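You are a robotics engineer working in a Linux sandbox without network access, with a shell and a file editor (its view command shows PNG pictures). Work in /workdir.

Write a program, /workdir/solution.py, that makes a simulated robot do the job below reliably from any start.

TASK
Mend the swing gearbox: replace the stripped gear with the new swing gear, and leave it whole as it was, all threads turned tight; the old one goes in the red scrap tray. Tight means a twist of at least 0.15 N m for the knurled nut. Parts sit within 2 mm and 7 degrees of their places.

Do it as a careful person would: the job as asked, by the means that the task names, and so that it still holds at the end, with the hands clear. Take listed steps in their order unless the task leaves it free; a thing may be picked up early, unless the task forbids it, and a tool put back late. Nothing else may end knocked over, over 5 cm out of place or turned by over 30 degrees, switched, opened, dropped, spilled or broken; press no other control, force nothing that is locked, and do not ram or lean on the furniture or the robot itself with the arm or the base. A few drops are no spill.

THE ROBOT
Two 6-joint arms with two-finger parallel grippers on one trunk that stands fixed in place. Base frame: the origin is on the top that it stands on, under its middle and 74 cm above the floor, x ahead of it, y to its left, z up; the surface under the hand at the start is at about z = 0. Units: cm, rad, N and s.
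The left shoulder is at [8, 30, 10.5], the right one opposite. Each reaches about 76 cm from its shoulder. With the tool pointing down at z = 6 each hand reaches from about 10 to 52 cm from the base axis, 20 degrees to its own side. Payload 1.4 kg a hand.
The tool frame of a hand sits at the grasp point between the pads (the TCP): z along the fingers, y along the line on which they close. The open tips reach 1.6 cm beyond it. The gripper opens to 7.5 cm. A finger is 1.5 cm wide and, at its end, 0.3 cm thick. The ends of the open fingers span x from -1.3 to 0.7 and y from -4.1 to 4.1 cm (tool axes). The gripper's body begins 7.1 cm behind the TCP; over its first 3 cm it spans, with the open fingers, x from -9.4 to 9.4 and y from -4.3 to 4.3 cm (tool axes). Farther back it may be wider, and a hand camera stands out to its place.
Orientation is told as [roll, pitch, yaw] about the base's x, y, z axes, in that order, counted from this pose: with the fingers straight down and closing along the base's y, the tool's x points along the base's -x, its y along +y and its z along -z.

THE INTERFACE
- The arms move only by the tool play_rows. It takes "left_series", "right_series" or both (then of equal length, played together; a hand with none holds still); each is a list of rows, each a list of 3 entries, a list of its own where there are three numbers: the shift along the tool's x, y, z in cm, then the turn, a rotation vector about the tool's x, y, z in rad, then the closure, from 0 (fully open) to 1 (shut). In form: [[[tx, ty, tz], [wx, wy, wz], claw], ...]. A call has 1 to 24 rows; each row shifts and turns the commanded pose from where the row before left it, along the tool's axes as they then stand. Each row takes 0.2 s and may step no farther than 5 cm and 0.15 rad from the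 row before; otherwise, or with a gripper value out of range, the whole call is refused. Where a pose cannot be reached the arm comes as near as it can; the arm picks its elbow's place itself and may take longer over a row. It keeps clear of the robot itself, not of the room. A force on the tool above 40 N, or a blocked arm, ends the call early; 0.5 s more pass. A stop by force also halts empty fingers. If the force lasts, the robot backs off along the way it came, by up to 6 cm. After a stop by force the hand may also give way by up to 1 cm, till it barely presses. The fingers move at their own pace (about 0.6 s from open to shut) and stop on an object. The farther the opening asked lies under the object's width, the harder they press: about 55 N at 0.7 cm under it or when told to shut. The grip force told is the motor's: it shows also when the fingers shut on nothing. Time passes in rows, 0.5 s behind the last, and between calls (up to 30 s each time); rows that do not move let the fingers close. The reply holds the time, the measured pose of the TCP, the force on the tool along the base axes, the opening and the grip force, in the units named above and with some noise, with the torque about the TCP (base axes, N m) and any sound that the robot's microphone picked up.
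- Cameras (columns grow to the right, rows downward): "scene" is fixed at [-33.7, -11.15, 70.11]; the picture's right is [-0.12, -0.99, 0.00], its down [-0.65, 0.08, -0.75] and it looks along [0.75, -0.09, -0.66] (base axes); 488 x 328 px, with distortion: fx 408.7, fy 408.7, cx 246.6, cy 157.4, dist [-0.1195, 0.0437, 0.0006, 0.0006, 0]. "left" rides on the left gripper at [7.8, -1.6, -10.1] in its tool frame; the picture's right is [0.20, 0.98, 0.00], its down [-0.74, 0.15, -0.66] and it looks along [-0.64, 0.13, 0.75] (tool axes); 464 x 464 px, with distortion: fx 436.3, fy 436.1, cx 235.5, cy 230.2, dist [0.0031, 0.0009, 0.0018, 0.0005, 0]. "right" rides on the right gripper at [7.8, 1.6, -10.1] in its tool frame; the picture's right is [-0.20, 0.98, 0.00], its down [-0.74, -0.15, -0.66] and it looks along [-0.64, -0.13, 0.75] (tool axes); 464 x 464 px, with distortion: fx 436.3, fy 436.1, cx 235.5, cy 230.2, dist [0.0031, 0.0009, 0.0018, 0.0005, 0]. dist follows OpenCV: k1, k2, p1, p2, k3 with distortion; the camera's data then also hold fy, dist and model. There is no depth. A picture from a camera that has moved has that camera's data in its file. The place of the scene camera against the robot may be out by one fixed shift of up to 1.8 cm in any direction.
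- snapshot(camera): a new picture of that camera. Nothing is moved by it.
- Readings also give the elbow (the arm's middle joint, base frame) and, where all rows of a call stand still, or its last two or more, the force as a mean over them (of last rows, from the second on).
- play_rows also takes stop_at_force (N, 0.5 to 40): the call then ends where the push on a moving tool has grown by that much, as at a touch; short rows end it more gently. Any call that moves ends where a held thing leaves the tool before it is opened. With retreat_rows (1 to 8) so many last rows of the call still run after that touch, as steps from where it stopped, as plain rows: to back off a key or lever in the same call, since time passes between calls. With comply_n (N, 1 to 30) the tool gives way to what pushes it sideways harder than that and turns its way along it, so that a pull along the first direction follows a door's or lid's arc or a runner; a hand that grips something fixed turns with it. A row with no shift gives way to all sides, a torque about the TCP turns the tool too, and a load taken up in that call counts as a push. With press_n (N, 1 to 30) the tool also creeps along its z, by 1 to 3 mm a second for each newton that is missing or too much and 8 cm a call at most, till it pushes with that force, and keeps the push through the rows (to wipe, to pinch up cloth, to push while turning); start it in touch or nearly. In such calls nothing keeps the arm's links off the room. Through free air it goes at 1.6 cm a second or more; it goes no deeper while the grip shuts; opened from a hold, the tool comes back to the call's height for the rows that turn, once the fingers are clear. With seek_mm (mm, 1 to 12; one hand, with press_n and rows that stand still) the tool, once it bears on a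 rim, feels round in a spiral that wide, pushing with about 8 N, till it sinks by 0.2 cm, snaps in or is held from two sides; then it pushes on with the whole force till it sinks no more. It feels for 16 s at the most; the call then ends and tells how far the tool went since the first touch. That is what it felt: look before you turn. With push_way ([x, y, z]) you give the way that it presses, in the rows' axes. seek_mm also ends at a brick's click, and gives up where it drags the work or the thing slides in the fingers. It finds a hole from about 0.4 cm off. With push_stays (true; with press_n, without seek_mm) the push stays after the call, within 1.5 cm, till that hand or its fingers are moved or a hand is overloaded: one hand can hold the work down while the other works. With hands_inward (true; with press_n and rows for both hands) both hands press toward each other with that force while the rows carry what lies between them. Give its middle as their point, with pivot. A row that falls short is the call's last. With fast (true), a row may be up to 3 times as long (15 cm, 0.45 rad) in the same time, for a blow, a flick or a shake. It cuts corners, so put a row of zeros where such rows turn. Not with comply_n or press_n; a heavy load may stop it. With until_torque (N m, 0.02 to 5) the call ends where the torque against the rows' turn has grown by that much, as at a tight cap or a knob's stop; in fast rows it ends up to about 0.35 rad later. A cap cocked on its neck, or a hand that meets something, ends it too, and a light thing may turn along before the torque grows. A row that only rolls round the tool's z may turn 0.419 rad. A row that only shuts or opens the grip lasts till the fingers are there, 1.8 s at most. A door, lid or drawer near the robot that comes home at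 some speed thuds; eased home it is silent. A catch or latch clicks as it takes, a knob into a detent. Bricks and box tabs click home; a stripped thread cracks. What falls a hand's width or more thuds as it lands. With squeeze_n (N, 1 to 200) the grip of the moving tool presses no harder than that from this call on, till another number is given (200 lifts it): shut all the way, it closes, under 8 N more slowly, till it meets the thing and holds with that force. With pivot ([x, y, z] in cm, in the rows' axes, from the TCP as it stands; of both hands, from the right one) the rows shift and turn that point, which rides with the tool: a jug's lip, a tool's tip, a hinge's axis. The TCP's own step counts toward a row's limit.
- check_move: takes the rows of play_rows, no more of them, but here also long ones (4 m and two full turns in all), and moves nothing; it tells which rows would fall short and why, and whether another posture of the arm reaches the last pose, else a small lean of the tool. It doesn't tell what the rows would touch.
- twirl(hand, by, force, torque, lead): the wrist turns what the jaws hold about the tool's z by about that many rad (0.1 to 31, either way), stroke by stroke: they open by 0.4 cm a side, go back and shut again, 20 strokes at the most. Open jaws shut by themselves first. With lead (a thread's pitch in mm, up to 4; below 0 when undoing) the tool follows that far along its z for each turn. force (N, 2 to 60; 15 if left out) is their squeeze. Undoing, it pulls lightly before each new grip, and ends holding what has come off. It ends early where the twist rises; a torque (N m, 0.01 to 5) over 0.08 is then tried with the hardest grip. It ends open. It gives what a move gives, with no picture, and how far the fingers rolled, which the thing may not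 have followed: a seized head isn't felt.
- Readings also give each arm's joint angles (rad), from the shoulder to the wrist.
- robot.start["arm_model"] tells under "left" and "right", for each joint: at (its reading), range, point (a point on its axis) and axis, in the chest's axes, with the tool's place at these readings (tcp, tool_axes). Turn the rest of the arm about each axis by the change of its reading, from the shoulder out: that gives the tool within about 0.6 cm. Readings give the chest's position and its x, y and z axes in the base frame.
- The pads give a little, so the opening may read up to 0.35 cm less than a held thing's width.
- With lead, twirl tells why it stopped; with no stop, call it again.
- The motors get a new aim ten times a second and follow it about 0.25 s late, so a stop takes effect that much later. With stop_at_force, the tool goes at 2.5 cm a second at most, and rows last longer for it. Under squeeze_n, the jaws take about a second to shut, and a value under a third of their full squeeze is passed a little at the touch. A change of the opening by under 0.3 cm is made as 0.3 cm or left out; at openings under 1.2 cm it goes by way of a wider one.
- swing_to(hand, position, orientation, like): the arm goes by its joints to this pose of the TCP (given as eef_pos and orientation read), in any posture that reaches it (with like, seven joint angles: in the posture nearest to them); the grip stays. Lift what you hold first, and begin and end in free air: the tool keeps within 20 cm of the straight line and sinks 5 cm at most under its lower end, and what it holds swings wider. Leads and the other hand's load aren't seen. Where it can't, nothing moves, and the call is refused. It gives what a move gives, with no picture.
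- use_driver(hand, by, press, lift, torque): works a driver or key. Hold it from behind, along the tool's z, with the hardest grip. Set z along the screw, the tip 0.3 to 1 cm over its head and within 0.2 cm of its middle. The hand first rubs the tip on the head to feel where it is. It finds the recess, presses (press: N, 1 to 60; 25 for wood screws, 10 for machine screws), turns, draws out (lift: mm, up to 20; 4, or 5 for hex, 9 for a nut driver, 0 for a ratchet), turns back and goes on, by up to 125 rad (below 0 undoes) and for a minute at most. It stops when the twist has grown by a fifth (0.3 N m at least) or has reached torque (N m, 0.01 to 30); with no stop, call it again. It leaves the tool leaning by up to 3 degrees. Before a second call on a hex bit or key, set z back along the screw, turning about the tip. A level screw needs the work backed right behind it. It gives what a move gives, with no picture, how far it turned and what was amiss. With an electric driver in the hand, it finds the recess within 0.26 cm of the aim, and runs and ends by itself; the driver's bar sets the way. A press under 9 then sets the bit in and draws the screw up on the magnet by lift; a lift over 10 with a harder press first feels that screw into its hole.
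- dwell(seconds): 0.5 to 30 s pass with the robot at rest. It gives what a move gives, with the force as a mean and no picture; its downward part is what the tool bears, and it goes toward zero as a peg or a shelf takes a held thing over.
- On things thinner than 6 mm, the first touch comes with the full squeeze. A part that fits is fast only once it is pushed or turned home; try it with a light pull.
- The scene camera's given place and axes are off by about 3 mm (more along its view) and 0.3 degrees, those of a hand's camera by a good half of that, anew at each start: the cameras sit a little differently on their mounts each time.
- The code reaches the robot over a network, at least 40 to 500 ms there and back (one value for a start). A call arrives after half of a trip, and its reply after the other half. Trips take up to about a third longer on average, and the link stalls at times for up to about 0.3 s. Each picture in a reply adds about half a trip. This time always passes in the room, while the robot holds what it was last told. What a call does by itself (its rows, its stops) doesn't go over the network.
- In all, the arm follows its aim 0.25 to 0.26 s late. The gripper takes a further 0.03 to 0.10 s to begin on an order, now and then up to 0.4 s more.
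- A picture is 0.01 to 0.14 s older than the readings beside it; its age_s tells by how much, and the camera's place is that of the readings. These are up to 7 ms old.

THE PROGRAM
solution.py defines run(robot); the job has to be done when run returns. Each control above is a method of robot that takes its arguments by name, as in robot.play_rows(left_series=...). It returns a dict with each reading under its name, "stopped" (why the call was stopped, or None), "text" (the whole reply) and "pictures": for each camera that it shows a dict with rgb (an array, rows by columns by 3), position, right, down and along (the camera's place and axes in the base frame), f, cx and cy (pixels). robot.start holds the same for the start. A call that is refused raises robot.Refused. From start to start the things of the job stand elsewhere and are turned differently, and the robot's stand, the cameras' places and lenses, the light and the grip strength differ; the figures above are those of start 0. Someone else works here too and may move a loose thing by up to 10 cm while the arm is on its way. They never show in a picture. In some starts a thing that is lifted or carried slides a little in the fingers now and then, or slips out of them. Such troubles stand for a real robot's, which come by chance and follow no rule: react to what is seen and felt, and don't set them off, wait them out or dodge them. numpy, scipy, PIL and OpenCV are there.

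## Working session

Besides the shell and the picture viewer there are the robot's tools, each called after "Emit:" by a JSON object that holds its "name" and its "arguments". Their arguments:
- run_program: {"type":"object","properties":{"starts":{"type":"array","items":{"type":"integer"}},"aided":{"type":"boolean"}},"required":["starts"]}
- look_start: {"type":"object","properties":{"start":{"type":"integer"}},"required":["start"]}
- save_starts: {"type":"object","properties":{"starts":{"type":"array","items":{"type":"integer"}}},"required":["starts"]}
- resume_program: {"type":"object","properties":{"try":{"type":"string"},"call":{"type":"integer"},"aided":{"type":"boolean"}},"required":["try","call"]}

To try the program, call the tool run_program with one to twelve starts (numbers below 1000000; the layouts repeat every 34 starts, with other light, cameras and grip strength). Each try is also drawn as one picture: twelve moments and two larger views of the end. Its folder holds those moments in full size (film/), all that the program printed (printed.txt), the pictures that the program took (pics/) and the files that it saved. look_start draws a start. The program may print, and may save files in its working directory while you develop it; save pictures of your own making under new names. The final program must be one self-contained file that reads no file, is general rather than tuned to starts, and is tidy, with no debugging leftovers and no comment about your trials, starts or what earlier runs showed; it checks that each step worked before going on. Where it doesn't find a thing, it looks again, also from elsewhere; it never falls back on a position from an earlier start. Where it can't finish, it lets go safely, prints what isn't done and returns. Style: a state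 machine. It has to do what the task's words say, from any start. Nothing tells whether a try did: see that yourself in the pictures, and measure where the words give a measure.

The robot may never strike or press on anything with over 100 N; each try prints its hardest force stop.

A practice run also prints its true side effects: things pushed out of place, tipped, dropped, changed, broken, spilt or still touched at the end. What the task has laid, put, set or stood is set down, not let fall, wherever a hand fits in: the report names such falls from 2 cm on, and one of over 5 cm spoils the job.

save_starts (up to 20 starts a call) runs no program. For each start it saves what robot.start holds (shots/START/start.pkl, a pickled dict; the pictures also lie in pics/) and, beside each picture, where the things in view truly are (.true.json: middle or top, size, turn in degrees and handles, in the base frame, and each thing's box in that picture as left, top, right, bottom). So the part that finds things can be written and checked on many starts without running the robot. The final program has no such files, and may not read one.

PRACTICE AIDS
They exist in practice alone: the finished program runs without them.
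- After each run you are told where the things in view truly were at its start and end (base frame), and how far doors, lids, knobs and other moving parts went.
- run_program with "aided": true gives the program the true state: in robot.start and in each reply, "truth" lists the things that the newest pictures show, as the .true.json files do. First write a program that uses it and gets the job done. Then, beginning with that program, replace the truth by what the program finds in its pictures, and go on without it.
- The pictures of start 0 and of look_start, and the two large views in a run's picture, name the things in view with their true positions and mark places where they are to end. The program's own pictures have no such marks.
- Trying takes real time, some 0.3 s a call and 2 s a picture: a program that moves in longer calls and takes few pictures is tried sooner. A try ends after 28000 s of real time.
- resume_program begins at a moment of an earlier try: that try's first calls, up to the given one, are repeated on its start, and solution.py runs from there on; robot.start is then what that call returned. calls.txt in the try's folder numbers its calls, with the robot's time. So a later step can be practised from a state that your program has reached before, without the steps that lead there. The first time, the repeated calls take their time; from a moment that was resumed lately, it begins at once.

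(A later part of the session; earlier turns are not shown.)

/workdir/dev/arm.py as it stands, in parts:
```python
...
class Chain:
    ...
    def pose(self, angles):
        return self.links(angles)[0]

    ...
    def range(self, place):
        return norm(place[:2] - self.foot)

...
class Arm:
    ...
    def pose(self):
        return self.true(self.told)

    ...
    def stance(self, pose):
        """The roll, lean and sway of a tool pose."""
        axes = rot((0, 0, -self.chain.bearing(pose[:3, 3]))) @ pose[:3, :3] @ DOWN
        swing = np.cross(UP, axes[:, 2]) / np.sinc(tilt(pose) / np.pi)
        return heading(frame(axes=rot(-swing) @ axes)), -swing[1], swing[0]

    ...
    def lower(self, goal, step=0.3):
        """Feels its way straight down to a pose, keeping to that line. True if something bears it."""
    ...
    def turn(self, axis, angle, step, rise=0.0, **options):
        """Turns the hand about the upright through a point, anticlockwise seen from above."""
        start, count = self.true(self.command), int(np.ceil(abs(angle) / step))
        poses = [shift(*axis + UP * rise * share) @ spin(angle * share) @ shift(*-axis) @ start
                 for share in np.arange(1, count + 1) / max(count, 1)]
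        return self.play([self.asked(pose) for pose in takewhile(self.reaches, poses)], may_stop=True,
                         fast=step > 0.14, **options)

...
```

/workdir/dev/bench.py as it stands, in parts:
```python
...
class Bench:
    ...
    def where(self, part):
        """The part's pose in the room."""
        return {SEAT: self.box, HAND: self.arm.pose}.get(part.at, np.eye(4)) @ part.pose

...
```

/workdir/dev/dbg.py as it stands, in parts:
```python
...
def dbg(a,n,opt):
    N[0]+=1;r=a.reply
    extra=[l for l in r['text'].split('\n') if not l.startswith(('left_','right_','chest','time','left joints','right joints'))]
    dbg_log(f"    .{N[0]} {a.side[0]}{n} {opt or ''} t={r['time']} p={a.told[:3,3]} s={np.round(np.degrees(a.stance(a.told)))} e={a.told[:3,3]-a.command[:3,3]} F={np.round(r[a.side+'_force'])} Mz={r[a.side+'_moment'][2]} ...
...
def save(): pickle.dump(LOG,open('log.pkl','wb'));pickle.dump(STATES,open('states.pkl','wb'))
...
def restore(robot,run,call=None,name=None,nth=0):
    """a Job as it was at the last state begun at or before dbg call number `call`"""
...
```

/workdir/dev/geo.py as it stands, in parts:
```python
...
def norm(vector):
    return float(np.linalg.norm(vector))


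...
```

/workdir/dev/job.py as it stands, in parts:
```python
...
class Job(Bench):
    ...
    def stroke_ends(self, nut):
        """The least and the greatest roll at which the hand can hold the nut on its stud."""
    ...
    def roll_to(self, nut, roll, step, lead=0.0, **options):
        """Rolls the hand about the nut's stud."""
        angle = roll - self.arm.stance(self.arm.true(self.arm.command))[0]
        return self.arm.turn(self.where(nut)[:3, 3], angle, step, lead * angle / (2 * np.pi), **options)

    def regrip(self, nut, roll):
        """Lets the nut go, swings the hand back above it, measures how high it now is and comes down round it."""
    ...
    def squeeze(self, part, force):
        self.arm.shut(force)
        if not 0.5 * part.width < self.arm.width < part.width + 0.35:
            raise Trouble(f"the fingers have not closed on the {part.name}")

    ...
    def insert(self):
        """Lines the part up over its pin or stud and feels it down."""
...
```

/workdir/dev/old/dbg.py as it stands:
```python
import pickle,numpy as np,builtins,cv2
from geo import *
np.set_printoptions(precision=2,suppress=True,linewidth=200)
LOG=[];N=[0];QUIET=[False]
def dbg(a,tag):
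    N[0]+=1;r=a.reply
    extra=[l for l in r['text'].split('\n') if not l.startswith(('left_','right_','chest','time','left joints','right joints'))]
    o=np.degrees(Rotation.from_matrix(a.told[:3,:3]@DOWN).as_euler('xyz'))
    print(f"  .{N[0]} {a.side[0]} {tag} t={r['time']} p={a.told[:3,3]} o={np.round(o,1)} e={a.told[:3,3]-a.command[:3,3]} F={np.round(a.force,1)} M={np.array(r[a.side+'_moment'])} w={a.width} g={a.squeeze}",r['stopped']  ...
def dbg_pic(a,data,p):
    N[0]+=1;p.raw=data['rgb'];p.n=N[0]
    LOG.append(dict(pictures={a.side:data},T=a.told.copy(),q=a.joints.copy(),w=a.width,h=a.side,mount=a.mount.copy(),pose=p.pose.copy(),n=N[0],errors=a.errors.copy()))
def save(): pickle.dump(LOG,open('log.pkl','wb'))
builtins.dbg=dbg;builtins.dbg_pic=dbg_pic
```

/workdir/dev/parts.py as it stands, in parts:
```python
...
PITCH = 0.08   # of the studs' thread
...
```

View /workdir/runs/026_start100/film.png

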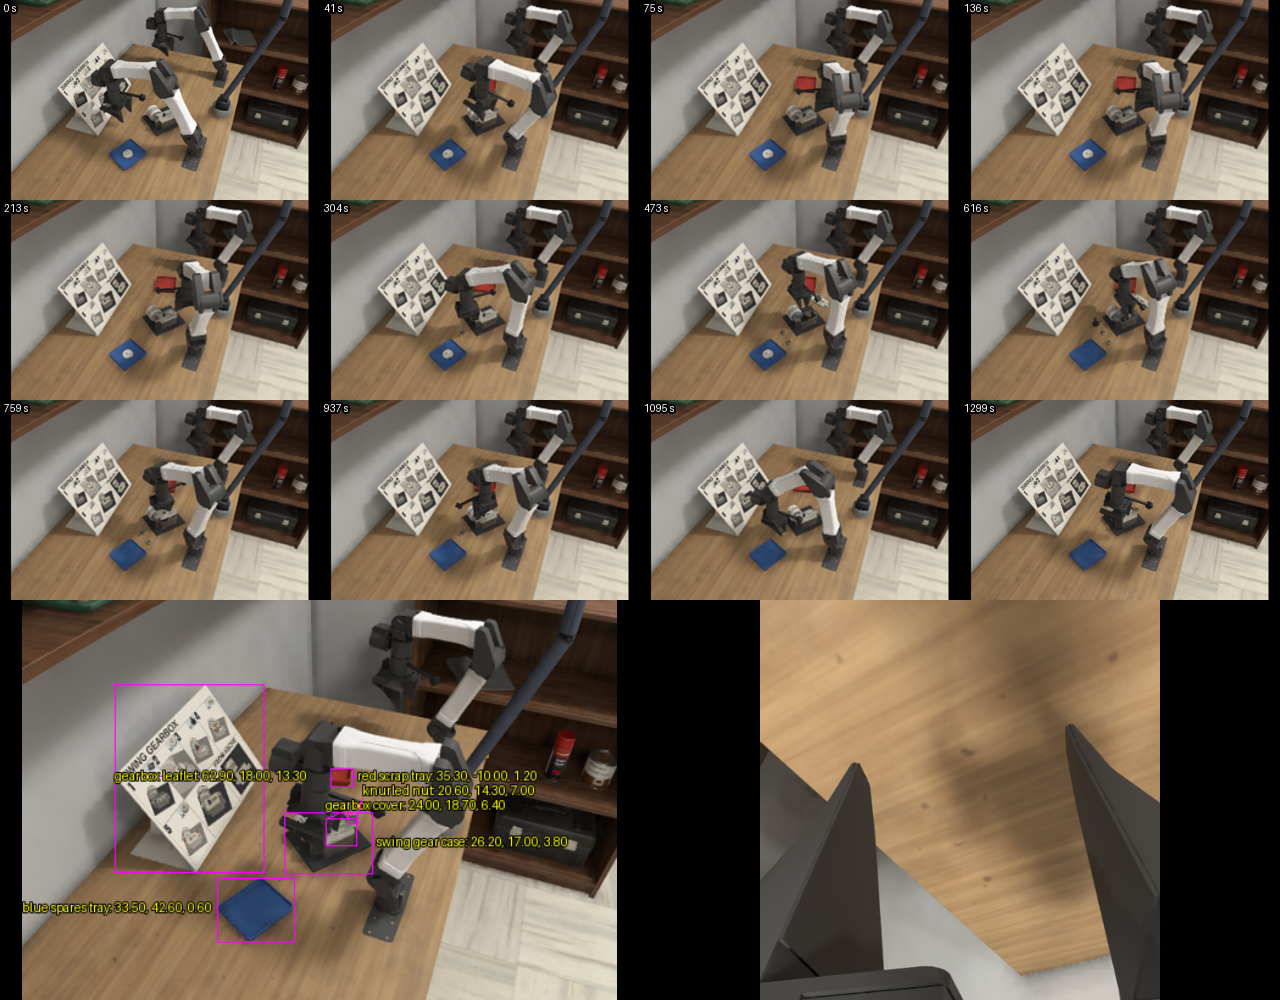

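```bash
cd /workdir; ls runs/026_start100; cat runs/026_start100/printed.txt; head -5 runs/026_start100/calls.txt; cat dev/show.py dev/sum.py
```

```text
calls.txt
film
film.png
pics
printed.txt
solution.py
The gearbox is mended.
1 2.7 s play_rows
2 5.5 s play_rows
3 5.7 s snapshot
4 12.3 s play_rows
5 12.5 s snapshot
"""python3 dev/show.py run_folder n1 n2 ... [-k scale] [-o] : logged pictures with their fits"""
import sys,pickle,glob
sys.path.insert(0,'/workdir/dev');sys.path.insert(0,'/workdir')
import dbg
from parts import *
from tool import overlay
from mont import mont
def recs(run): return {r['n']:r for r in pickle.load(open(glob.glob(f'/workdir/runs/{run}*/log.pkl')[0],'rb'))}
def pic(r):
    raw=cv2.imdecode(r['png'],1);p=Picture({**r['data'],'rgb':raw});p.raw=raw;p.pose=r['pose']
    p.screens=[b@r['mount'] for b in finger_bodies(r['w'])];return p
SH={'nut':nut_shape,'cover':cover_shape,'wheel':lambda:make_wheel().outline(),'gear':lambda:make_gear('').outline()}
if __name__=='__main__':
    a=sys.argv[1:];k=1;plain='-p' in a
    if plain: a.remove('-p')
    if '-k' in a: i=a.index('-k');k=int(a[i+1]);del a[i:i+2]
    R=recs(a[0]);ims=[]
    for n in a[1:]:
        r=R[min(R,key=lambda m:abs(m-int(n)))];p=pic(r);items=[]
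        for f in ([] if plain else r['fits']):
            if f[0]=='box':
                shut=any(q[0]=='cover' and q[1]==SEAT for q in f[2])
                items.append((Shape(stand_shape(),case_shape() if shut else open_case_shape()),f[1]))
            else: items.append((SH[f[0].split()[-1]](),f[1]))
        im=overlay(p,items,k);cv2.putText(im,f"{r['n']} {r['state']}",(3,14),0,0.45,(0,255,255),1);ims.append(im)
    mont(ims,out='/workdir/tmp/a.png',cols=3 if k==1 else 2)
"""python3 dev/sum.py NNN : one line of states a run, troubles and odd stops"""
import sys,glob,re
for d in sorted(glob.glob(f'/workdir/runs/{sys.argv[1]}*')):
    try: L=open(d+'/log.txt').read().split('\n')
    except Exception: print(d,'no log');continue
    st=[l for l in L if l.startswith('==')]
    print('##',d.split('/')[-1],st[-1][3:]);cur=''
    for l in L:
        if l.startswith('=='): cur=l[3:]
        if l.startswith(('TROUBLE','LOST')) or 'MOVED' in l and 'calibrate' not in cur: print('   ',cur,'|',l.strip()[:170])
        elif l.startswith('    .') and re.search(r'g=\S+ +\S',l) and 'until_torque' not in l: print('   ',cur,'|',l.split()[0],re.sub(r'.*g=\S+ +','',l)[:170])
```

```bash
cd /workdir && cp solution.py tmp/solution_026.py; ls runs/026_start100/film | head -40; ls runs/025_start80; ls runs/026_start100/pics | head -5; ls runs/026_start100/pics | wc -l; df -h . | tail -1; grep -n "tighten\|== screw" runs/025_start*/log.txt | grep -v "^.*    \." | cut -c1-150
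```

```text
00_0s.png
01_41s.png
02_75s.png
03_136s.png
04_213s.png
05_304s.png
06_473s.png
07_616s.png
08_759s.png
09_937s.png
10_1095s.png
11_1299s.png
calls.txt
film
film.png
log.pkl
log.txt
pics
plan.png
printed.txt
solution.py
states.pkl
000_left.json
000_left.png
000_right.json
000_right.png
000_scene.json
326
/dev/vda        252G  3.2G   78G   4% /
runs/025_start68/log.txt:966:== screw second nut (call 767, t=800.8)
runs/025_start68/log.txt:1053:== tighten second nut (call 845, t=907.8)
runs/025_start68/log.txt:1057:tighten 0.25 stopped in row 19 (right hand): the torque grew by the amount asked; the commanded pose is now the measured
runs/025_start68/log.txt:1068:tighten 0.25 stopped in row 5 (right hand): the torque grew by the amount asked; the commanded pose is now the measured 
runs/025_start68/log.txt:1146:== screw first nut (call 916, t=992.6)
runs/025_start68/log.txt:1235:== tighten first nut (call 995, t=1098.1)
runs/025_start68/log.txt:1239:tighten 0.25 stopped in row 15 (right hand): the torque grew by the amount asked; the commanded pose is now the measured
runs/025_start68/log.txt:1250:tighten 0.25 stopped in row 3 (right hand): the torque grew by the amount asked; the commanded pose is now the measured 
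runs/025_start71/log.txt:988:== screw second nut (call 768, t=956.2)
runs/025_start71/log.txt:1093:== tighten second nut (call 863, t=1098.5)
runs/025_start71/log.txt:1096:tighten 0.25 stopped in row 5 (left hand): the torque grew by the amount asked; the commanded pose is now the measured o
runs/025_start71/log.txt:1108:tighten 0.25 stopped in row 3 (left hand): the torque grew by the amount asked; the commanded pose is now the measured o
runs/025_start71/log.txt:1259:== screw first nut (call 991, t=1237.7)
runs/025_start71/log.txt:1344:== tighten first nut (call 1068, t=1351.0)
runs/025_start71/log.txt:1349:tighten 0.25 None turned 4.06 time: 1364.7
runs/025_start71/log.txt:1360:tighten 0.25 stopped in row 21 (left hand): the torque grew by the amount asked; the commanded pose is now the measured 
runs/025_start71/log.txt:1371:tighten 0.25 stopped in row 3 (left hand): the torque grew by the amount asked; the commanded pose is now the measured o
runs/025_start77/log.txt:944:== screw second nut (call 754, t=985.4)
runs/025_start77/log.txt:1028:== tighten second nut (call 829, t=1105.8)
runs/025_start77/log.txt:1032:tighten 0.25 stopped in row 20 (right hand): the torque grew by the amount asked; the commanded pose is now the measured
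runs/025_start77/log.txt:1043:tighten 0.25 stopped in row 3 (right hand): the torque grew by the amount asked; the commanded pose is now the measured 
runs/025_start77/log.txt:1189:== screw first nut (call 951, t=1254.9)
runs/025_start77/log.txt:1290:== tighten first nut (call 1041, t=1396.5)
runs/025_start77/log.txt:1293:tighten 0.25 stopped in row 3 (right hand): the torque grew by the amount asked; the commanded pose is now the measured 
runs/025_start77/log.txt:1304:tighten 0.25 stopped in row 3 (right hand): the torque grew by the amount asked; the commanded pose is now the measured 
runs/025_start80/log.txt:946:== screw second nut (call 751, t=801.1)
runs/025_start80/log.txt:1026:== tighten second nut (call 822, t=903.7)
runs/025_start80/log.txt:1031:tighten 0.25 None turned 4.04 time: 918.8
runs/025_start80/log.txt:1041:tighten 0.25 stopped in row 6 (right hand): the torque grew by the amount asked; the commanded pose is now the measured 
runs/025_start80/log.txt:1052:tighten 0.25 stopped in row 2 (right hand): the torque grew by the amount asked; the commanded pose is now the measured 
runs/025_start80/log.txt:1390:== screw first nut (call 1104, t=1149.1)
runs/025_start80/log.txt:1503:== tighten first nut (call 1205, t=1289.5)
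runs/025_start80/log.txt:1506:tighten 0.25 stopped in row 3 (right hand): the torque grew by the amount asked; the commanded pose is now the measured 
runs/025_start80/log.txt:1518:tighten 0.25 stopped in row 2 (right hand): the torque grew by the amount asked; the commanded pose is now the measured 
runs/025_start83/log.txt:839:== screw second nut (call 661, t=746.9)
runs/025_start83/log.txt:924:== tighten second nut (call 737, t=853.4)
runs/025_start83/log.txt:928:tighten 0.25 stopped in row 20 (right hand): the torque grew by the amount asked; the commanded pose is now the measured 
runs/025_start83/log.txt:941:tighten 0.25 stopped in row 2 (right hand): the torque grew by the amount asked; the commanded pose is now the measured o
runs/025_start83/log.txt:1065:== screw first nut (call 842, t=964.0)
runs/025_start83/log.txt:1149:== tighten first nut (call 916, t=1068.7)
runs/025_start83/log.txt:1153:tighten 0.25 stopped in row 15 (right hand): the torque grew by the amount asked; the commanded pose is now the measured
runs/025_start83/log.txt:1164:tighten 0.25 stopped in row 3 (right hand): the torque grew by the amount asked; the commanded pose is now the measured 
runs/025_start86/log.txt:899:== screw second nut (call 717, t=921.0)
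runs/025_start86/log.txt:987:== tighten second nut (call 795, t=1051.4)
runs/025_start86/log.txt:990:tighten 0.25 stopped in row 10 (right hand): the torque grew by the amount asked; the commanded pose is now the measured 
runs/025_start86/log.txt:1001:tighten 0.25 stopped in row 3 (right hand): the torque grew by the amount asked; the commanded pose is now the measured 
runs/025_start86/log.txt:1131:== screw first nut (call 905, t=1182.7)
runs/025_start86/log.txt:1231:== tighten first nut (call 994, t=1321.2)
runs/025_start86/log.txt:1234:tighten 0.25 stopped in row 3 (right hand): the torque grew by the amount asked; the commanded pose is now the measured 
runs/025_start86/log.txt:1245:tighten 0.25 stopped in row 3 (right hand): the torque grew by the amount asked; the commanded pose is now the measured 
```

```bash
cd /workdir && cat > solution.py <<'EOF'
import sys;sys.path.insert(0,'/workdir/dev')
import dbg,job
from job import *
def run(robot):
    j,state=dbg.restore(robot,'025_start83',737)
    a=j.arm;nut=j.part
    def truth(tag):
        r=robot.snapshot(camera=a.side)
        at=j.where(nut)[:3,3]
        T=r['truth'];T=T if isinstance(T,list) else list(T.values())
        if tag=='first': print(T)
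        out=[]
        for t in T:
            s=str(t)
            if 'nut' in t.get('name','') or 'case' in t.get('name',''): out.append({k:v for k,v in t.items() if k not in('box','size','handles')})
        d=robot.dwell(seconds=0.6)
        print(tag,'roll %.3f cmd %.3f'%(a.stance(a.told)[0],a.stance(a.command)[0]),'Mz',d[a.side+'_moment'],'g',d[a.side+'_grasp_force'],[[v for v in o.values()] for o in out],[l for l in d['text'].split('\n') if 'sound' in l.lower() or 'crack' in l.lower()])
    try:
        low,high=j.stroke_ends(nut)
        truth('first')
        j.squeeze(nut,55);truth('shut')
        for k in range(13):
            r=a.turn(j.where(nut)[:3,3],-0.25,0.08,0);truth(f'{k} {r} '+' '.join(l for l in a.reply['text'].split('\n') if not l.startswith(('left','right','chest','time'))))
        j.regrip(nut,high);truth('regrip')
        j.squeeze(nut,200);truth('shut')
        for k in range(6):
            r=a.turn(j.where(nut)[:3,3],-0.25,0.08,0);truth(f'{k} {r} '+' '.join(l for l in a.reply['text'].split('\n') if not l.startswith(('left','right','chest','time'))))
        j.regrip(nut,0);truth('regrip')
        j.squeeze(nut,200);truth('shut')
        for k in range(10):
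            r=a.turn(j.where(nut)[:3,3],0.05 if k<4 else 0.25,0.08,0);truth(f'back {k} {r}')
    finally: dbg.save()
EOF
```

```text
(no output)
```

Emit:
{"name": "resume_program", "arguments": {"try": "025_start83", "call": 738, "aided": true}}

```text
start 83: the program ran to its end; ended at 954 s after 116 calls; force stops 0; side effects: gb nut0 is still touched; picture: runs/027_start83/film.png
truly, at the start (base frame, cm): swing gear case middle [27.7, -18.3, 3.8], turned -86.0 degrees; new swing gear middle [19.6, 4.9, 1.5], turned -25.0 degrees; worm wheel middle [24.8, -17.1, 5.6], turned -86.0 degrees; gearbox cover middle [24.9, -18.5, 6.5], turned -86.0 degrees; knurled nut middle [24.5, -12.9, 7.0], turned -86.0 degrees; knurled nut middle [25.2, -24.1, 7.0], turned -86.0 degrees; scrap top [52.4, -25.2, 0.4], turned -43.0 degrees; red scrap tray middle [52.4, -25.2, 1.2], turned -43.0 degrees; blue spares tray middle [19.6, 4.9, 0.6], turned -25.0 degrees; gearbox leaflet middle [55.3, 6.9, 13.3], turned -54.0 degrees
truly, at the end (base frame, cm): swing gear case middle [27.7, -18.3, 3.8], turned -87.0 degrees; worm wheel middle [24.8, -17.0, 5.6], turned -91.0 degrees; gearbox cover middle [24.8, -18.4, 6.5], turned -87.0 degrees; knurled nut middle [24.6, -12.8, 7.0], turned -91.0 degrees; knurled nut middle [30.5, -30.9, 0.7], turned -40.0 degrees; blue spares tray middle [19.6, 4.9, 0.6], turned -25.0 degrees; red scrap tray middle [52.4, -25.2, 1.2], turned -43.0 degrees; gearbox leaflet middle [55.3, 6.9, 13.3], turned -54.0 degrees
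 1.4]]] []
back 0 None roll 0.000 cmd 0.026 Mz [0.01, -0.05, -0.08] g 59.7 [['swing gear case', [27.7, -18.3, 3.8], -87.0, 0, [0.0, 7.6]], ['knurled nut', [24.6, -12.8, 7.0], -98.0, 0, [6.3, 7.7]], ['knurled nut', [30.5, -30.9, 0.7], -40.0, 0, [0.0, 1.4]]] []
back 1 None roll 0.023 cmd 0.076 Mz [-0.19, 0.03, -0.18] g 60.0 [['swing gear case', [27.7, -18.3, 3.8], -87.0, 0, [0.0, 7.6]], ['knurled nut', [24.6, -12.8, 7.0], -98.0, 0, [6.3, 7.7]], ['knurled nut', [30.5, -30.9, 0.7], -40.0, 0, [0.0, 1.4]]] []
back 2 None roll 0.054 cmd 0.125 Mz [-0.06, -0.12, -0.37] g 59.9 [['swing gear case', [27.7, -18.3, 3.8], -87.0, 0, [0.0, 7.6]], ['knurled nut', [24.6, -12.8, 7.0], -97.0, 0, [6.3, 7.7]], ['knurled nut', [30.5, -30.9, 0.7], -40.0, 0, [0.0, 1.4]]] []
back 3 None roll 0.086 cmd 0.175 Mz [-0.01, -0.24, -0.49] g 59.9 [['swing gear case', [27.7, -18.3, 3.8], -87.0, 0, [0.0, 7.6]], ['knurled nut', [24.6, -12.8, 7.0], -96.0, 0, [6.3, 7.7]], ['knurled nut', [30.5, -30.9, 0.7], -40.0, 0, [0.0, 1.4]]] []
back 4 None roll 0.351 cmd 0.422 Mz [-0.03, -0.15, -0.28] g 59.9 [['swing gear case', [27.7, -18.3, 3.8], -87.0, 0, [0.0, 7.6]], ['knurled nut', [24.6, -12.8, 7.0], -95.0, 0, [6.3, 7.7]], ['knurled nut', [30.5, -30.9, 0.7], -40.0, 0, [0.0, 1.4]]] []
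back 5 None roll 0.626 cmd 0.669 Mz [0.07, -0.08, -0.19] g 60.3 [['swing gear case', [27.7, -18.3, 3.8], -87.0, 0, [0.0, 7.6]], ['knurled nut', [24.6, -12.8, 7.0], -95.0, 0, [6.3, 7.7]], ['knurled nut', [30.5, -30.9, 0.7], -40.0, 0, [0.0, 1.4]]] []
back 6 None roll 0.825 cmd 0.917 Mz [-0.02, 0.3, -0.57] g 59.9 [['swing gear case', [27.7, -18.3, 3.8], -87.0, 0, [0.0, 7.6]], ['knurled nut', [24.6, -12.8, 7.0], -94.0, 0, [6.3, 7.7]], ['knurled nut', [30.5, -30.9, 0.7], -40.0, 0, [0.0, 1.4]]] []
back 7 None roll 1.112 cmd 1.165 Mz [0.05, 0.02, -0.27] g 60.1 [['swing gear case', [27.7, -18.3, 3.8], -87.0, 0, [0.0, 7.6]], ['knurled nut', [24.6, -12.8, 7.0], -92.0, 0, [6.3, 7.7]], ['knurled nut', [30.5, -30.9, 0.7], -40.0, 0, [0.0, 1.4]]] []
back 8 None roll 1.355 cmd 1.413 Mz [-0.19, 0.2, -0.31] g 60.0 [['swing gear case', [27.7, -18.3, 3.8], -87.0, 0, [0.0, 7.6]], ['knurled nut', [24.6, -12.8, 7.0], -92.0, 0, [6.3, 7.7]], ['knurled nut', [30.5, -30.9, 0.7], -40.0, 0, [0.0, 1.4]]] []
back 9 None roll 1.594 cmd 1.662 Mz [0.17, 0.04, -0.39] g 60.1 [['swing gear case', [27.7, -18.3, 3.8], -87.0, 0, [0.0, 7.6]], ['knurled nut', [24.6, -12.8, 7.0], -91.0, 0, [6.3, 7.7]], ['knurled nut', [30.5, -30.9, 0.7], -40.0, 0, [0.0, 1.4]]] []
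```

```bash
cd /workdir; cut -c1-900 runs/027_start83/printed.txt | head -1; sed -e "s/\[\['swing gear case', //; s/, 0, \[[0-9., ]*\]//g; s/\['knurled nut', \[30.5.*//; s/'knurled nut', //" runs/027_start83/printed.txt | tail -n +2 | cut -c1-170
```

```text
[{'name': 'swing gear case', 'centre': [27.7, -18.3, 3.8], 'size': [17.0, 15.0, 7.6], 'yaw': -87.0, 'tilt': 0, 'foot_top_z': [0.0, 7.6]}, {'name': 'new swing gear', 'centre': [25.0, -20.0, 4.1], 'size': [4.4, 4.4, 2.2], 'yaw': -54.0, 'tilt': 0, 'foot_top_z': [3.0, 5.2]}, {'name': 'worm wheel', 'centre': [24.8, -17.1, 5.6], 'size': [3.4, 3.4, 5.2], 'yaw': -91.0, 'tilt': 0, 'foot_top_z': [3.0, 8.2]}, {'name': 'gearbox cover', 'centre': [24.8, -18.5, 6.5], 'size': [12.8, 5.6, 2.1], 'yaw': -87.0, 'tilt': 0, 'foot_top_z': [5.4, 7.5]}, {'name': 'knurled nut', 'centre': [24.5, -12.9, 7.0], 'size': [2.3, 2.2, 1.4], 'yaw': 143.0, 'tilt': 0, 'foot_top_z': [6.3, 7.7]}, {'name': 'knurled nut', 'centre': [30.5, -30.9, 0.7], 'size': [2.3, 2.2, 1.4], 'yaw': -40.0, 'tilt': 0, 'foot_top_z': [0.0, 1.4]}, {'name': 'scrap', 'top': [52.4, -25.2, 0.4], 'size': [12.4, 11.4], 'yaw': -43.0}, {'name': 'blue spare
first roll 2.012 cmd 2.016 Mz [0.01, 0.01, -0.03] g 0.0 [27.7, -18.3, 3.8], -87.0], [[24.5, -12.9, 7.0], 143.0], 
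shut roll 2.011 cmd 2.016 Mz [-0.09, 0.05, 0.01] g 59.7 [27.7, -18.3, 3.8], -87.0], [[24.5, -12.9, 7.0], 143.0], 
0 None  roll 1.760 cmd 1.764 Mz [0.04, -0.03, 0.06] g 60.1 [27.7, -18.3, 3.8], -87.0], [[24.5, -12.9, 7.0], 128.0], 
1 None  roll 1.510 cmd 1.513 Mz [0.05, 0.04, 0.06] g 60.1 [27.7, -18.3, 3.8], -87.0], [[24.5, -12.9, 7.0], 114.0], 
2 None  roll 1.266 cmd 1.263 Mz [0.07, -0.09, 0.05] g 59.3 [27.7, -18.3, 3.8], -87.0], [[24.5, -12.9, 7.0], 100.0], 
3 None  roll 1.029 cmd 1.013 Mz [-0.06, 0.19, 0.08] g 60.2 [27.7, -18.3, 3.8], -87.0], [[24.5, -12.9, 7.0], 86.0], 
4 None  roll 0.775 cmd 0.764 Mz [-0.01, -0.06, 0.03] g 59.8 [27.7, -18.3, 3.8], -87.0], [[24.5, -12.9, 7.0], 72.0], 
5 None  roll 0.525 cmd 0.515 Mz [-0.05, -0.05, 0.05] g 60.4 [27.7, -18.3, 3.8], -87.0], [[24.5, -12.9, 7.0], 57.0], 
6 None  roll 0.269 cmd 0.266 Mz [0.01, -0.08, 0.01] g 60.2 [27.7, -18.3, 3.8], -87.0], [[24.5, -12.9, 7.0], 43.0], 
7 None  roll 0.026 cmd 0.018 Mz [-0.07, -0.02, 0.05] g 60.3 [27.7, -18.3, 3.8], -87.0], [[24.5, -12.9, 7.0], 29.0], 
8 None  roll -0.220 cmd -0.230 Mz [0.07, 0.01, 0.03] g 59.5 [27.7, -18.3, 3.8], -87.0], [[24.5, -12.9, 7.0], 15.0], 
9 None  roll -0.469 cmd -0.477 Mz [-0.27, -0.09, 0.06] g 59.8 [27.7, -18.3, 3.8], -87.0], [[24.5, -12.9, 7.0], 0.0], 
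10 None  roll -0.711 cmd -0.725 Mz [-0.16, -0.02, 0.08] g 60.6 [27.7, -18.3, 3.8], -87.0], [[24.5, -12.9, 7.0], -14.0], 
11 None  roll -0.952 cmd -0.972 Mz [-0.1, -0.02, 0.11] g 60.2 [27.7, -18.3, 3.8], -87.0], [[24.5, -12.9, 7.0], -27.0], 
12 None  roll -1.192 cmd -1.220 Mz [0.14, -0.06, 0.19] g 60.3 [27.7, -18.3, 3.8], -87.0], [[24.5, -12.9, 7.0], -41.0], 
regrip roll 2.009 cmd 2.016 Mz [-0.03, 0.03, 0.01] g 0.1 [27.7, -18.3, 3.8], -87.0], [[24.5, -12.9, 7.0], -41.0], 
shut roll 2.011 cmd 2.016 Mz [-0.16, 0.11, -0.01] g 60.5 [27.7, -18.3, 3.8], -87.0], [[24.5, -12.9, 7.0], -41.0], 
0 None  roll 1.797 cmd 1.764 Mz [0.02, 0.12, 0.16] g 59.7 [27.7, -18.3, 3.8], -87.0], [[24.5, -12.9, 7.0], -52.0], 
1 None  roll 1.547 cmd 1.512 Mz [0.03, -0.02, 0.14] g 60.3 [27.7, -18.3, 3.8], -87.0], [[24.5, -12.9, 7.0], -62.0], 
2 None  roll 1.276 cmd 1.261 Mz [-0.31, 0.12, 0.0] g 59.9 [27.7, -18.3, 3.8], -87.0], [[24.5, -12.9, 7.0], -67.0], 
3 None  roll 1.049 cmd 1.011 Mz [0.0, 0.11, 0.16] g 59.8 [27.7, -18.3, 3.8], -87.0], [[24.5, -12.9, 7.0], -72.0], 
4 None  roll 0.804 cmd 0.761 Mz [-0.02, 0.22, 0.2] g 60.5 [27.7, -18.3, 3.8], -87.0], [[24.5, -12.9, 7.0], -84.0], 
5 None  roll 0.546 cmd 0.512 Mz [-0.04, 0.0, 0.16] g 60.0 [27.7, -18.3, 3.8], -87.0], [[24.6, -12.9, 7.0], -98.0], 
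regrip roll -0.033 cmd -0.023 Mz [0.01, 0.0, 0.0] g 0.1 [27.7, -18.3, 3.8], -87.0], [[24.6, -12.9, 7.0], -100.0], 
shut roll -0.034 cmd -0.023 Mz [0.24, 0.18, -0.03] g 60.2 [27.7, -18.3, 3.8], -87.0], [[24.6, -12.8, 7.0], -99.0], 
back 0 None roll 0.000 cmd 0.026 Mz [0.01, -0.05, -0.08] g 59.7 [27.7, -18.3, 3.8], -87.0], [[24.6, -12.8, 7.0], -98.0], 
back 1 None roll 0.023 cmd 0.076 Mz [-0.19, 0.03, -0.18] g 60.0 [27.7, -18.3, 3.8], -87.0], [[24.6, -12.8, 7.0], -98.0], 
back 2 None roll 0.054 cmd 0.125 Mz [-0.06, -0.12, -0.37] g 59.9 [27.7, -18.3, 3.8], -87.0], [[24.6, -12.8, 7.0], -97.0], 
back 3 None roll 0.086 cmd 0.175 Mz [-0.01, -0.24, -0.49] g 59.9 [27.7, -18.3, 3.8], -87.0], [[24.6, -12.8, 7.0], -96.0], 
back 4 None roll 0.351 cmd 0.422 Mz [-0.03, -0.15, -0.28] g 59.9 [27.7, -18.3, 3.8], -87.0], [[24.6, -12.8, 7.0], -95.0], 
back 5 None roll 0.626 cmd 0.669 Mz [0.07, -0.08, -0.19] g 60.3 [27.7, -18.3, 3.8], -87.0], [[24.6, -12.8, 7.0], -95.0], 
back 6 None roll 0.825 cmd 0.917 Mz [-0.02, 0.3, -0.57] g 59.9 [27.7, -18.3, 3.8], -87.0], [[24.6, -12.8, 7.0], -94.0], 
back 7 None roll 1.112 cmd 1.165 Mz [0.05, 0.02, -0.27] g 60.1 [27.7, -18.3, 3.8], -87.0], [[24.6, -12.8, 7.0], -92.0], 
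back 8 None roll 1.355 cmd 1.413 Mz [-0.19, 0.2, -0.31] g 60.0 [27.7, -18.3, 3.8], -87.0], [[24.6, -12.8, 7.0], -92.0], 
back 9 None roll 1.594 cmd 1.662 Mz [0.17, 0.04, -0.39] g 60.1 [27.7, -18.3, 3.8], -87.0], [[24.6, -12.8, 7.0], -91.0], 
```

```bash
cd /workdir && cat > dev/exph.py <<'EOF'
from job import *
def truth(robot,j,tag,name='knurled nut',near=None):
    a=j.arm;txt=a.reply['text'];mz=a.reply[a.side+'_moment'][2]
    r=robot.snapshot(camera=a.side);T=r['truth']
    at=j.where(j.part)[:3,3] if near is None else near
    c=[t for t in T if t['name']=='swing gear case'];n=sorted([t for t in T if t['name']==name],key=lambda t:norm(np.array(t['centre'])-at))
    yaw=(n[0]['yaw']-c[0]['yaw']+180)%360-180 if n and c else None
    print(tag,'| roll %.2f cmd %.2f'%(a.stance(a.told)[0],a.stance(a.command)[0]),'Mz',mz,'yaw',yaw,n and n[0]['centre'],c and c[0]['yaw'],'|',' '.join(l for l in txt.split('\n') if not l.startswith(('left','right','chest','time')))[:150])
EOF
cat > solution.py <<'EOF'
import sys;sys.path.insert(0,'/workdir/dev')
import dbg,job
from exph import *
def run(robot):
    j,state=dbg.restore(robot,'025_start83',737)
    a=j.arm;nut=j.part
    try:
        low,high=j.stroke_ends(nut)
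        for tq in (0.08,0.12,0.16,0.2,0.25,0.3,0.35,0.4,0.5,None,None):
            j.squeeze(nut,200)
            r=j.roll_to(nut,low,0.08,PITCH,**({'until_torque':tq} if tq else {}));truth(robot,j,f'{tq}')
            j.regrip(nut,high);print('   z %.3f'%nut.pose[2,3])
        for k in range(2):
            j.regrip(nut,low)
            j.squeeze(nut,200)
            r=j.roll_to(nut,high,0.13,PITCH);truth(robot,j,'undo')
    finally: dbg.save()
EOF
```

```text
(no output)
```

Emit:
{"name": "resume_program", "arguments": {"try": "025_start83", "call": 738, "aided": true}}

```text
start 83: the program crashed; ended at 963 s after 103 calls; force stops 0; side effects: none; picture: runs/028_start83/film.png
truly, at the start (base frame, cm): swing gear case middle [27.7, -18.3, 3.8], turned -86.0 degrees; new swing gear middle [19.6, 4.9, 1.5], turned -25.0 degrees; worm wheel middle [24.8, -17.1, 5.6], turned -86.0 degrees; gearbox cover middle [24.9, -18.5, 6.5], turned -86.0 degrees; knurled nut middle [24.5, -12.9, 7.0], turned -86.0 degrees; knurled nut middle [25.2, -24.1, 7.0], turned -86.0 degrees; scrap top [52.4, -25.2, 0.4], turned -43.0 degrees; red scrap tray middle [52.4, -25.2, 1.2], turned -43.0 degrees; blue spares tray middle [19.6, 4.9, 0.6], turned -25.0 degrees; gearbox leaflet middle [55.3, 6.9, 13.3], turned -54.0 degrees
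truly, at the end (base frame, cm): swing gear case middle [27.9, -18.3, 3.8], turned -90.0 degrees; worm wheel middle [25.1, -16.9, 5.6], turned -93.0 degrees; gearbox cover middle [25.2, -18.3, 6.5], turned -90.0 degrees; knurled nut middle [25.1, -12.7, 7.0], turned -173.0 degrees; knurled nut middle [30.5, -30.9, 0.7], turned -40.0 degrees; blue spares tray middle [19.6, 4.9, 0.6], turned -25.0 degrees; red scrap tray middle [52.4, -25.2, 1.2], turned -43.0 degrees; gearbox leaflet middle [55.3, 6.9, 13.3], turned -54.0 degrees
0.08 | roll -0.92 cmd -0.92 Mz -0.02 yaw 61.0 [24.5, -12.9, 7.0] -87.0 | stopped in row 14 (right hand): the torque grew by the amount asked; the commanded pose is now the measured one
   z 6.279
0.12 | roll 1.98 cmd 1.98 Mz -0.09 yaw 63.0 [24.5, -12.9, 7.0] -87.0 | stopped in row 3 (right hand): the torque grew by the amount asked; the commanded pose is now the measured one
   z 6.283
0.16 | roll 1.87 cmd 1.87 Mz -0.04 yaw 58.0 [24.5, -12.9, 7.0] -87.0 | stopped in row 3 (right hand): the torque grew by the amount asked; the commanded pose is now the measured one
   z 6.293
0.2 | roll 1.74 cmd 1.74 Mz -0.06 yaw 52.0 [24.5, -12.9, 7.0] -87.0 | stopped in row 6 (right hand): the torque grew by the amount asked; the commanded pose is now the measured one
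   z 6.289
0.25 | roll 1.86 cmd 1.86 Mz -0.02 yaw 43.0 [24.5, -12.9, 7.0] -87.0 | stopped in row 3 (right hand): the torque grew by the amount asked; the commanded pose is now the measured one
   z 6.300
0.3 | roll 1.83 cmd 1.83 Mz 0.01 yaw 32.0 [24.5, -12.9, 7.0] -87.0 | stopped in row 4 (right hand): the torque grew by the amount asked; the commanded pose is now the measured one
   z 6.279
0.35 | roll 1.96 cmd 1.96 Mz -0.05 yaw 31.0 [24.5, -12.9, 7.0] -87.0 | stopped in row 3 (right hand): the torque grew by the amount asked; the commanded pose is now the measured one
   z 6.286
0.4 | roll 1.91 cmd 1.91 Mz 0.04 yaw 28.0 [24.5, -12.9, 7.0] -87.0 | stopped in row 3 (right hand): the torque grew by the amount asked; the commanded pose is now the measured one
   z 6.284
0.5 | roll 1.80 cmd 1.80 Mz 0.18 yaw 22.0 [24.5, -12.9, 7.0] -87.0 | stopped in row 4 (right hand): the torque grew by the amount asked; the commanded pose is now the measured one
   z 6.287
None | roll -2.05 cmd -2.07 Mz 0.18 yaw -90.0 [25.1, -12.7, 7.0] -90.0 | 
Traceback (most recent call last):
  File "solution.py", line 12, in run
    j.regrip(nut,high);print('   z %.3f'%nut.pose[2,3])
    ~~~~~~~~^^^^^^^^^^
  File "/workdir/dev/job.py", line 102, in regrip
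    self.sight(nut)
    ~~~~~~~~~~^^^^^
  File "/workdir/dev/job.py", line 47, in sight
    raise Trouble(f"the {part.name if part.at != HAND else 'gearbox'} is not where it was")
arm.Trouble: the second nut is not where it was
```

```bash
cd /workdir; cut -c1-130 runs/028_start83/printed.txt
```

```text
0.08 | roll -0.92 cmd -0.92 Mz -0.02 yaw 61.0 [24.5, -12.9, 7.0] -87.0 | stopped in row 14 (right hand): the torque grew by the am
   z 6.279
0.12 | roll 1.98 cmd 1.98 Mz -0.09 yaw 63.0 [24.5, -12.9, 7.0] -87.0 | stopped in row 3 (right hand): the torque grew by the amoun
   z 6.283
0.16 | roll 1.87 cmd 1.87 Mz -0.04 yaw 58.0 [24.5, -12.9, 7.0] -87.0 | stopped in row 3 (right hand): the torque grew by the amoun
   z 6.293
0.2 | roll 1.74 cmd 1.74 Mz -0.06 yaw 52.0 [24.5, -12.9, 7.0] -87.0 | stopped in row 6 (right hand): the torque grew by the amount
   z 6.289
0.25 | roll 1.86 cmd 1.86 Mz -0.02 yaw 43.0 [24.5, -12.9, 7.0] -87.0 | stopped in row 3 (right hand): the torque grew by the amoun
   z 6.300
0.3 | roll 1.83 cmd 1.83 Mz 0.01 yaw 32.0 [24.5, -12.9, 7.0] -87.0 | stopped in row 4 (right hand): the torque grew by the amount 
   z 6.279
0.35 | roll 1.96 cmd 1.96 Mz -0.05 yaw 31.0 [24.5, -12.9, 7.0] -87.0 | stopped in row 3 (right hand): the torque grew by the amoun
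   z 6.286
0.4 | roll 1.91 cmd 1.91 Mz 0.04 yaw 28.0 [24.5, -12.9, 7.0] -87.0 | stopped in row 3 (right hand): the torque grew by the amount 
   z 6.284
0.5 | roll 1.80 cmd 1.80 Mz 0.18 yaw 22.0 [24.5, -12.9, 7.0] -87.0 | stopped in row 4 (right hand): the torque grew by the amount 
   z 6.287
None | roll -2.05 cmd -2.07 Mz 0.18 yaw -90.0 [25.1, -12.7, 7.0] -90.0 | 
Traceback (most recent call last):
  File "solution.py", line 12, in run
    j.regrip(nut,high);print('   z %.3f'%nut.pose[2,3])
    ~~~~~~~~^^^^^^^^^^
  File "/workdir/dev/job.py", line 102, in regrip
    self.sight(nut)
    ~~~~~~~~~~^^^^^
  File "/workdir/dev/job.py", line 47, in sight
    raise Trouble(f"the {part.name if part.at != HAND else 'gearbox'} is not where it was")
arm.Trouble: the second nut is not where it was
```

```bash
cd /workdir && grep -n "== unscrew" runs/025_start83/log.txt; for r in 68 71 77 80 83 86; do echo $r $(grep -A3 "squeeze_n': 60" runs/025_start$r/log.txt | grep -o "g=[0-9.]*" | head -2) $(awk '/== unscrew/{f=1;printf " | "} /== lift/{f=0} f&&/ nut place/{printf "%s ", $0}' runs/025_start$r/log.txt | grep -o "[0-9.]*\] \[\||" | tr -d '][' | tr '\n' ' '); done
cat > solution.py <<'EOF'
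import sys;sys.path.insert(0,'/workdir/dev')
import dbg,job
from exph import *
def run(robot):
    j,state=dbg.restore(robot,'025_start83',737)
    a=j.arm;nut=j.part
    try:
        low,high=j.stroke_ends(nut)
        for tq in (0.25,0.6,0.7,0.8,1.0):
            j.squeeze(nut,200)
            r=j.roll_to(nut,low if tq<0.3 else high-0.8,0.13,PITCH,until_torque=tq);truth(robot,j,f'{tq}')
            j.regrip(nut,high);print('   z %.3f'%nut.pose[2,3])
        for tq in (0.2,0.3,0.4,0.5,0.6,0.8,1.0,2,2):
            j.regrip(nut,low)
            j.squeeze(nut,200)
            r=j.roll_to(nut,low+1.0,0.13,PITCH,until_torque=tq);truth(robot,j,f'undo {tq}')
    finally: dbg.save()
EOF
```

```text
46:== unscrew first nut (call 34, t=47.9)
204:== unscrew second nut (call 165, t=222.2)
68 g=54.9 g=55.4 | 6.34 6.39 6.43 6.49 6.54 6.6 6.66 6.7 6.75 | 6.33 6.38 6.43 6.49 6.54 6.65 6.71 6.74
71 g=60.1 g=59.4 | 6.32 6.37 6.43 6.49 6.54 6.59 6.63 6.69 6.74 | 6.33 6.37 6.41 6.48 6.57 6.63 6.67 6.71
77 g=60.6 g=59.7 | 6.34 6.4 6.44 6.5 6.55 6.61 6.65 6.7 6.76 | 6.35 6.39 6.43 6.48 6.53 6.59 6.65 6.71 6.76
80 g=52.6 g=52.1 | 6.33 6.39 6.44 6.49 6.53 6.59 6.63 6.69 6.75 | 6.34 6.39 6.44 6.49 6.55 6.6 6.65 6.7 6.76
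83 g=59.2 g=59.8 | 6.34 6.45 6.51 6.55 6.61 6.66 6.71 6.76 | 6.33 6.44 6.49 6.55 6.59 6.64 6.7 6.74
86 g=52.8 g=52.8 | 6.33 6.37 6.43 6.48 6.53 6.59 6.64 6.69 6.74 | 6.31 6.32 6.34 6.37 6.41 6.45 6.52 6.57 6.61
```

Emit:
{"name": "resume_program", "arguments": {"try": "025_start83", "call": 738, "aided": true}}

```text
start 83: the program ran to its end; ended at 990 s after 136 calls; force stops 0; side effects: gb nut0 is still touched; picture: runs/029_start83/film.png
truly, at the start (base frame, cm): swing gear case middle [27.7, -18.3, 3.8], turned -86.0 degrees; new swing gear middle [19.6, 4.9, 1.5], turned -25.0 degrees; worm wheel middle [24.8, -17.1, 5.6], turned -86.0 degrees; gearbox cover middle [24.9, -18.5, 6.5], turned -86.0 degrees; knurled nut middle [24.5, -12.9, 7.0], turned -86.0 degrees; knurled nut middle [25.2, -24.1, 7.0], turned -86.0 degrees; scrap top [52.4, -25.2, 0.4], turned -43.0 degrees; red scrap tray middle [52.4, -25.2, 1.2], turned -43.0 degrees; blue spares tray middle [19.6, 4.9, 0.6], turned -25.0 degrees; gearbox leaflet middle [55.3, 6.9, 13.3], turned -54.0 degrees
truly, at the end (base frame, cm): swing gear case middle [27.1, -18.9, 3.8], turned -81.0 degrees; worm wheel middle [24.1, -18.0, 5.6], turned -85.0 degrees; gearbox cover middle [24.3, -19.4, 6.5], turned -82.0 degrees; knurled nut middle [23.5, -13.8, 7.0], turned 149.0 degrees; knurled nut middle [30.5, -30.9, 0.7], turned -40.0 degrees; blue spares tray middle [19.6, 4.9, 0.6], turned -25.0 degrees; red scrap tray middle [52.4, -25.2, 1.2], turned -43.0 degrees; gearbox leaflet middle [55.3, 6.9, 13.3], turned -54.0 degrees
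0.25 | roll -1.39 cmd -1.39 Mz -0.05 yaw 36.0 [24.5, -12.9, 7.0] -87.0 | stopped in row 4 (right hand): the torque grew by the amount asked; the commanded pose is now the measured one
   z 6.279
0.6 | roll 1.71 cmd 1.71 Mz 0.02 yaw 18.0 [24.5, -12.9, 7.0] -87.0 | stopped in row 4 (right hand): the torque grew by the amount asked; the commanded pose is now the measured one
   z 6.284
0.7 | roll 1.23 cmd 1.21 Mz 0.28 yaw -9.0 [24.5, -12.9, 7.0] -87.0 | 
   z 6.278
0.8 | roll 1.23 cmd 1.21 Mz 0.18 yaw -39.0 [24.5, -12.9, 7.0] -87.0 | 
   z 6.271
1.0 | roll 1.24 cmd 1.21 Mz 0.23 yaw -68.0 [24.5, -12.9, 7.0] -87.0 | 
   z 6.280
undo 0.2 | roll -1.97 cmd -1.97 Mz -0.09 yaw -63.0 [24.3, -13.0, 7.0] -86.0 | stopped in row 3 (right hand): the torque grew by the amount asked; the commanded pose is now the measured one
undo 0.3 | roll -1.95 cmd -1.95 Mz 0.04 yaw -56.0 [24.1, -13.2, 7.0] -85.0 | stopped in row 3 (right hand): the torque grew by the amount asked; the commanded pose is now the measured one
undo 0.4 | roll -1.49 cmd -1.49 Mz -0.07 yaw -36.0 [23.8, -13.4, 7.0] -83.0 | stopped in row 7 (right hand): the torque grew by the amount asked; the commanded pose is now the measured one
undo 0.5 | roll -1.09 cmd -1.05 Mz -0.16 yaw -19.0 [23.5, -13.7, 7.0] -82.0 | 
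undo 0.6 | roll -1.46 cmd -1.46 Mz 0.04 yaw 5.0 [23.5, -13.8, 7.0] -81.0 | stopped in row 6 (right hand): the torque grew by the amount asked; the commanded pose is now the measured one
undo 0.8 | roll -1.07 cmd -1.05 Mz -0.13 yaw 60.0 [23.5, -13.8, 7.0] -81.0 | 
undo 1.0 | roll -1.06 cmd -1.05 Mz -0.05 yaw 117.0 [23.5, -13.8, 7.0] -81.0 | 
undo 2 | roll -1.06 cmd -1.04 Mz -0.03 yaw 174.0 [23.5, -13.8, 7.0] -81.0 | 
undo 2 | roll -1.05 cmd -1.04 Mz -0.06 yaw -130.0 [23.5, -13.8, 7.0] -81.0 |
```

```bash
cd /workdir
for r in 68 71 77 80 83 86; do echo "## $r"; awk '/^== /{s=$2" "$3" "$4} /^proud/{print s, $0}' runs/025_start$r/log.txt | cut -c8-; done
```

```text
## 68
new gear proud 1.55 [0. 0.] [ 1.59 -0.04  4.55]
new gear proud 1.69 [-0.14  0.  ] [1.6  0.17 4.69]
new gear proud 0.11 [0.14 0.  ] [ 1.57 -0.06  3.11]
worm wheel proud -0.06 [0. 0.] [-1.37  0.04  2.94]
cover (call proud 0.04 [0. 0.] [ 0.04 -0.01  5.44]
second nut proud 0.22 [0. 0.] [-5.56  0.05  6.95]
second nut proud -0.13 [-0.14  0.  ] [-5.66  0.19  6.6 ]
first nut proud 0.11 [0. 0.] [ 5.63 -0.01  6.84]
## 71
new gear proud 2.44 [0. 0.] [1.76 0.1  5.44]
new gear proud 1.67 [-0.14  0.  ] [1.58 0.14 4.67]
new gear proud 0.09 [0.14 0.  ] [ 1.6  -0.1   3.09]
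worm wheel proud -0.01 [0. 0.] [-1.39 -0.    2.99]
cover (call proud 0.00 [0. 0.] [-0.    0.01  5.4 ]
second nut proud -0.06 [0. 0.] [-5.61  0.1   6.67]
first nut proud 0.16 [0. 0.] [5.61 0.   6.89]
first nut proud 0.60 [-0.14  0.  ] [5.53 0.17 7.33]
first nut proud 0.15 [0.14 0.  ] [ 5.61 -0.07  6.88]
## 77
new gear proud 1.65 [0. 0.] [1.44 0.12 4.65]
new gear proud 1.64 [-0.14  0.  ] [1.37 0.13 4.64]
new gear proud 0.07 [0.14 0.  ] [ 1.58 -0.01  3.07]
worm wheel proud -0.01 [0. 0.] [-1.41  0.05  2.99]
cover (call proud -0.03 [0. 0.] [-0.07 -0.01  5.37]
second nut proud 0.12 [0. 0.] [-5.61 -0.01  6.85]
first nut proud 0.14 [0. 0.] [ 5.61 -0.03  6.87]
first nut proud 0.54 [-0.14  0.  ] [5.46 0.08 7.27]
first nut proud 0.07 [0.14 0.  ] [ 5.63 -0.03  6.8 ]
## 80
new gear proud 1.64 [0. 0.] [1.66 0.02 4.64]
new gear proud 1.68 [-0.14  0.  ] [1.59 0.28 4.68]
new gear proud 0.10 [0.14 0.  ] [ 1.58 -0.06  3.1 ]
worm wheel proud -0.10 [0. 0.] [-1.4   0.07  2.9 ]
cover (call proud -0.10 [0. 0.] [-0.03  0.06  5.3 ]
second nut proud -0.09 [0. 0.] [-5.55  0.11  6.64]
first nut proud 0.63 [0. 0.] [5.64 0.05 7.36]
first nut proud 0.61 [-0.14  0.  ] [5.62 0.16 7.34]
first nut proud 0.64 [0.14 0.  ] [5.61 0.01 7.37]
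first nut proud 0.59 [0.   0.14] [5.52 0.16 7.32]
first nut proud 0.67 [ 0.   -0.14] [ 5.73 -0.01  7.4 ]
first nut proud 0.60 [0. 0.] [5.61 0.08 7.33]
first nut proud 0.61 [-0.17  0.14] [5.45 0.13 7.34]
first nut proud 0.61 [ 0.17 -0.14] [5.84 0.01 7.34]
first nut proud 0.65 [-0.17 -0.14] [5.87 0.28 7.38]
first nut proud 0.19 [0.17 0.14] [ 5.53 -0.11  6.92]
## 83
new gear proud 0.05 [0. 0.] [1.61 0.02 3.05]
worm wheel proud -0.06 [0. 0.] [-1.45  0.02  2.94]
cover (call proud 0.02 [0. 0.] [-0.05  0.05  5.42]
second nut proud 0.70 [0. 0.] [-5.68  0.1   7.43]
second nut proud 0.66 [-0.14  0.  ] [-5.75  0.14  7.39]
second nut proud 0.25 [0.14 0.  ] [-5.48 -0.14  6.98]
first nut proud 0.60 [0. 0.] [5.55 0.01 7.33]
first nut proud 0.59 [-0.14  0.  ] [5.52 0.17 7.32]
first nut proud 0.15 [0.14 0.  ] [ 5.68 -0.08  6.88]
## 86
new gear proud -0.02 [0. 0.] [1.59 0.01 2.98]
worm wheel proud -0.08 [0. 0.] [-1.42  0.01  2.92]
cover (call proud 0.01 [0. 0.] [-0.07  0.04  5.41]
second nut proud -0.07 [0. 0.] [-5.72  0.01  6.66]
first nut proud 0.52 [0. 0.] [5.58 0.05 7.25]
first nut proud 0.57 [-0.14  0.  ] [5.44 0.16 7.3 ]
first nut proud 0.16 [0.14 0.  ] [ 5.6  -0.06  6.89]
```

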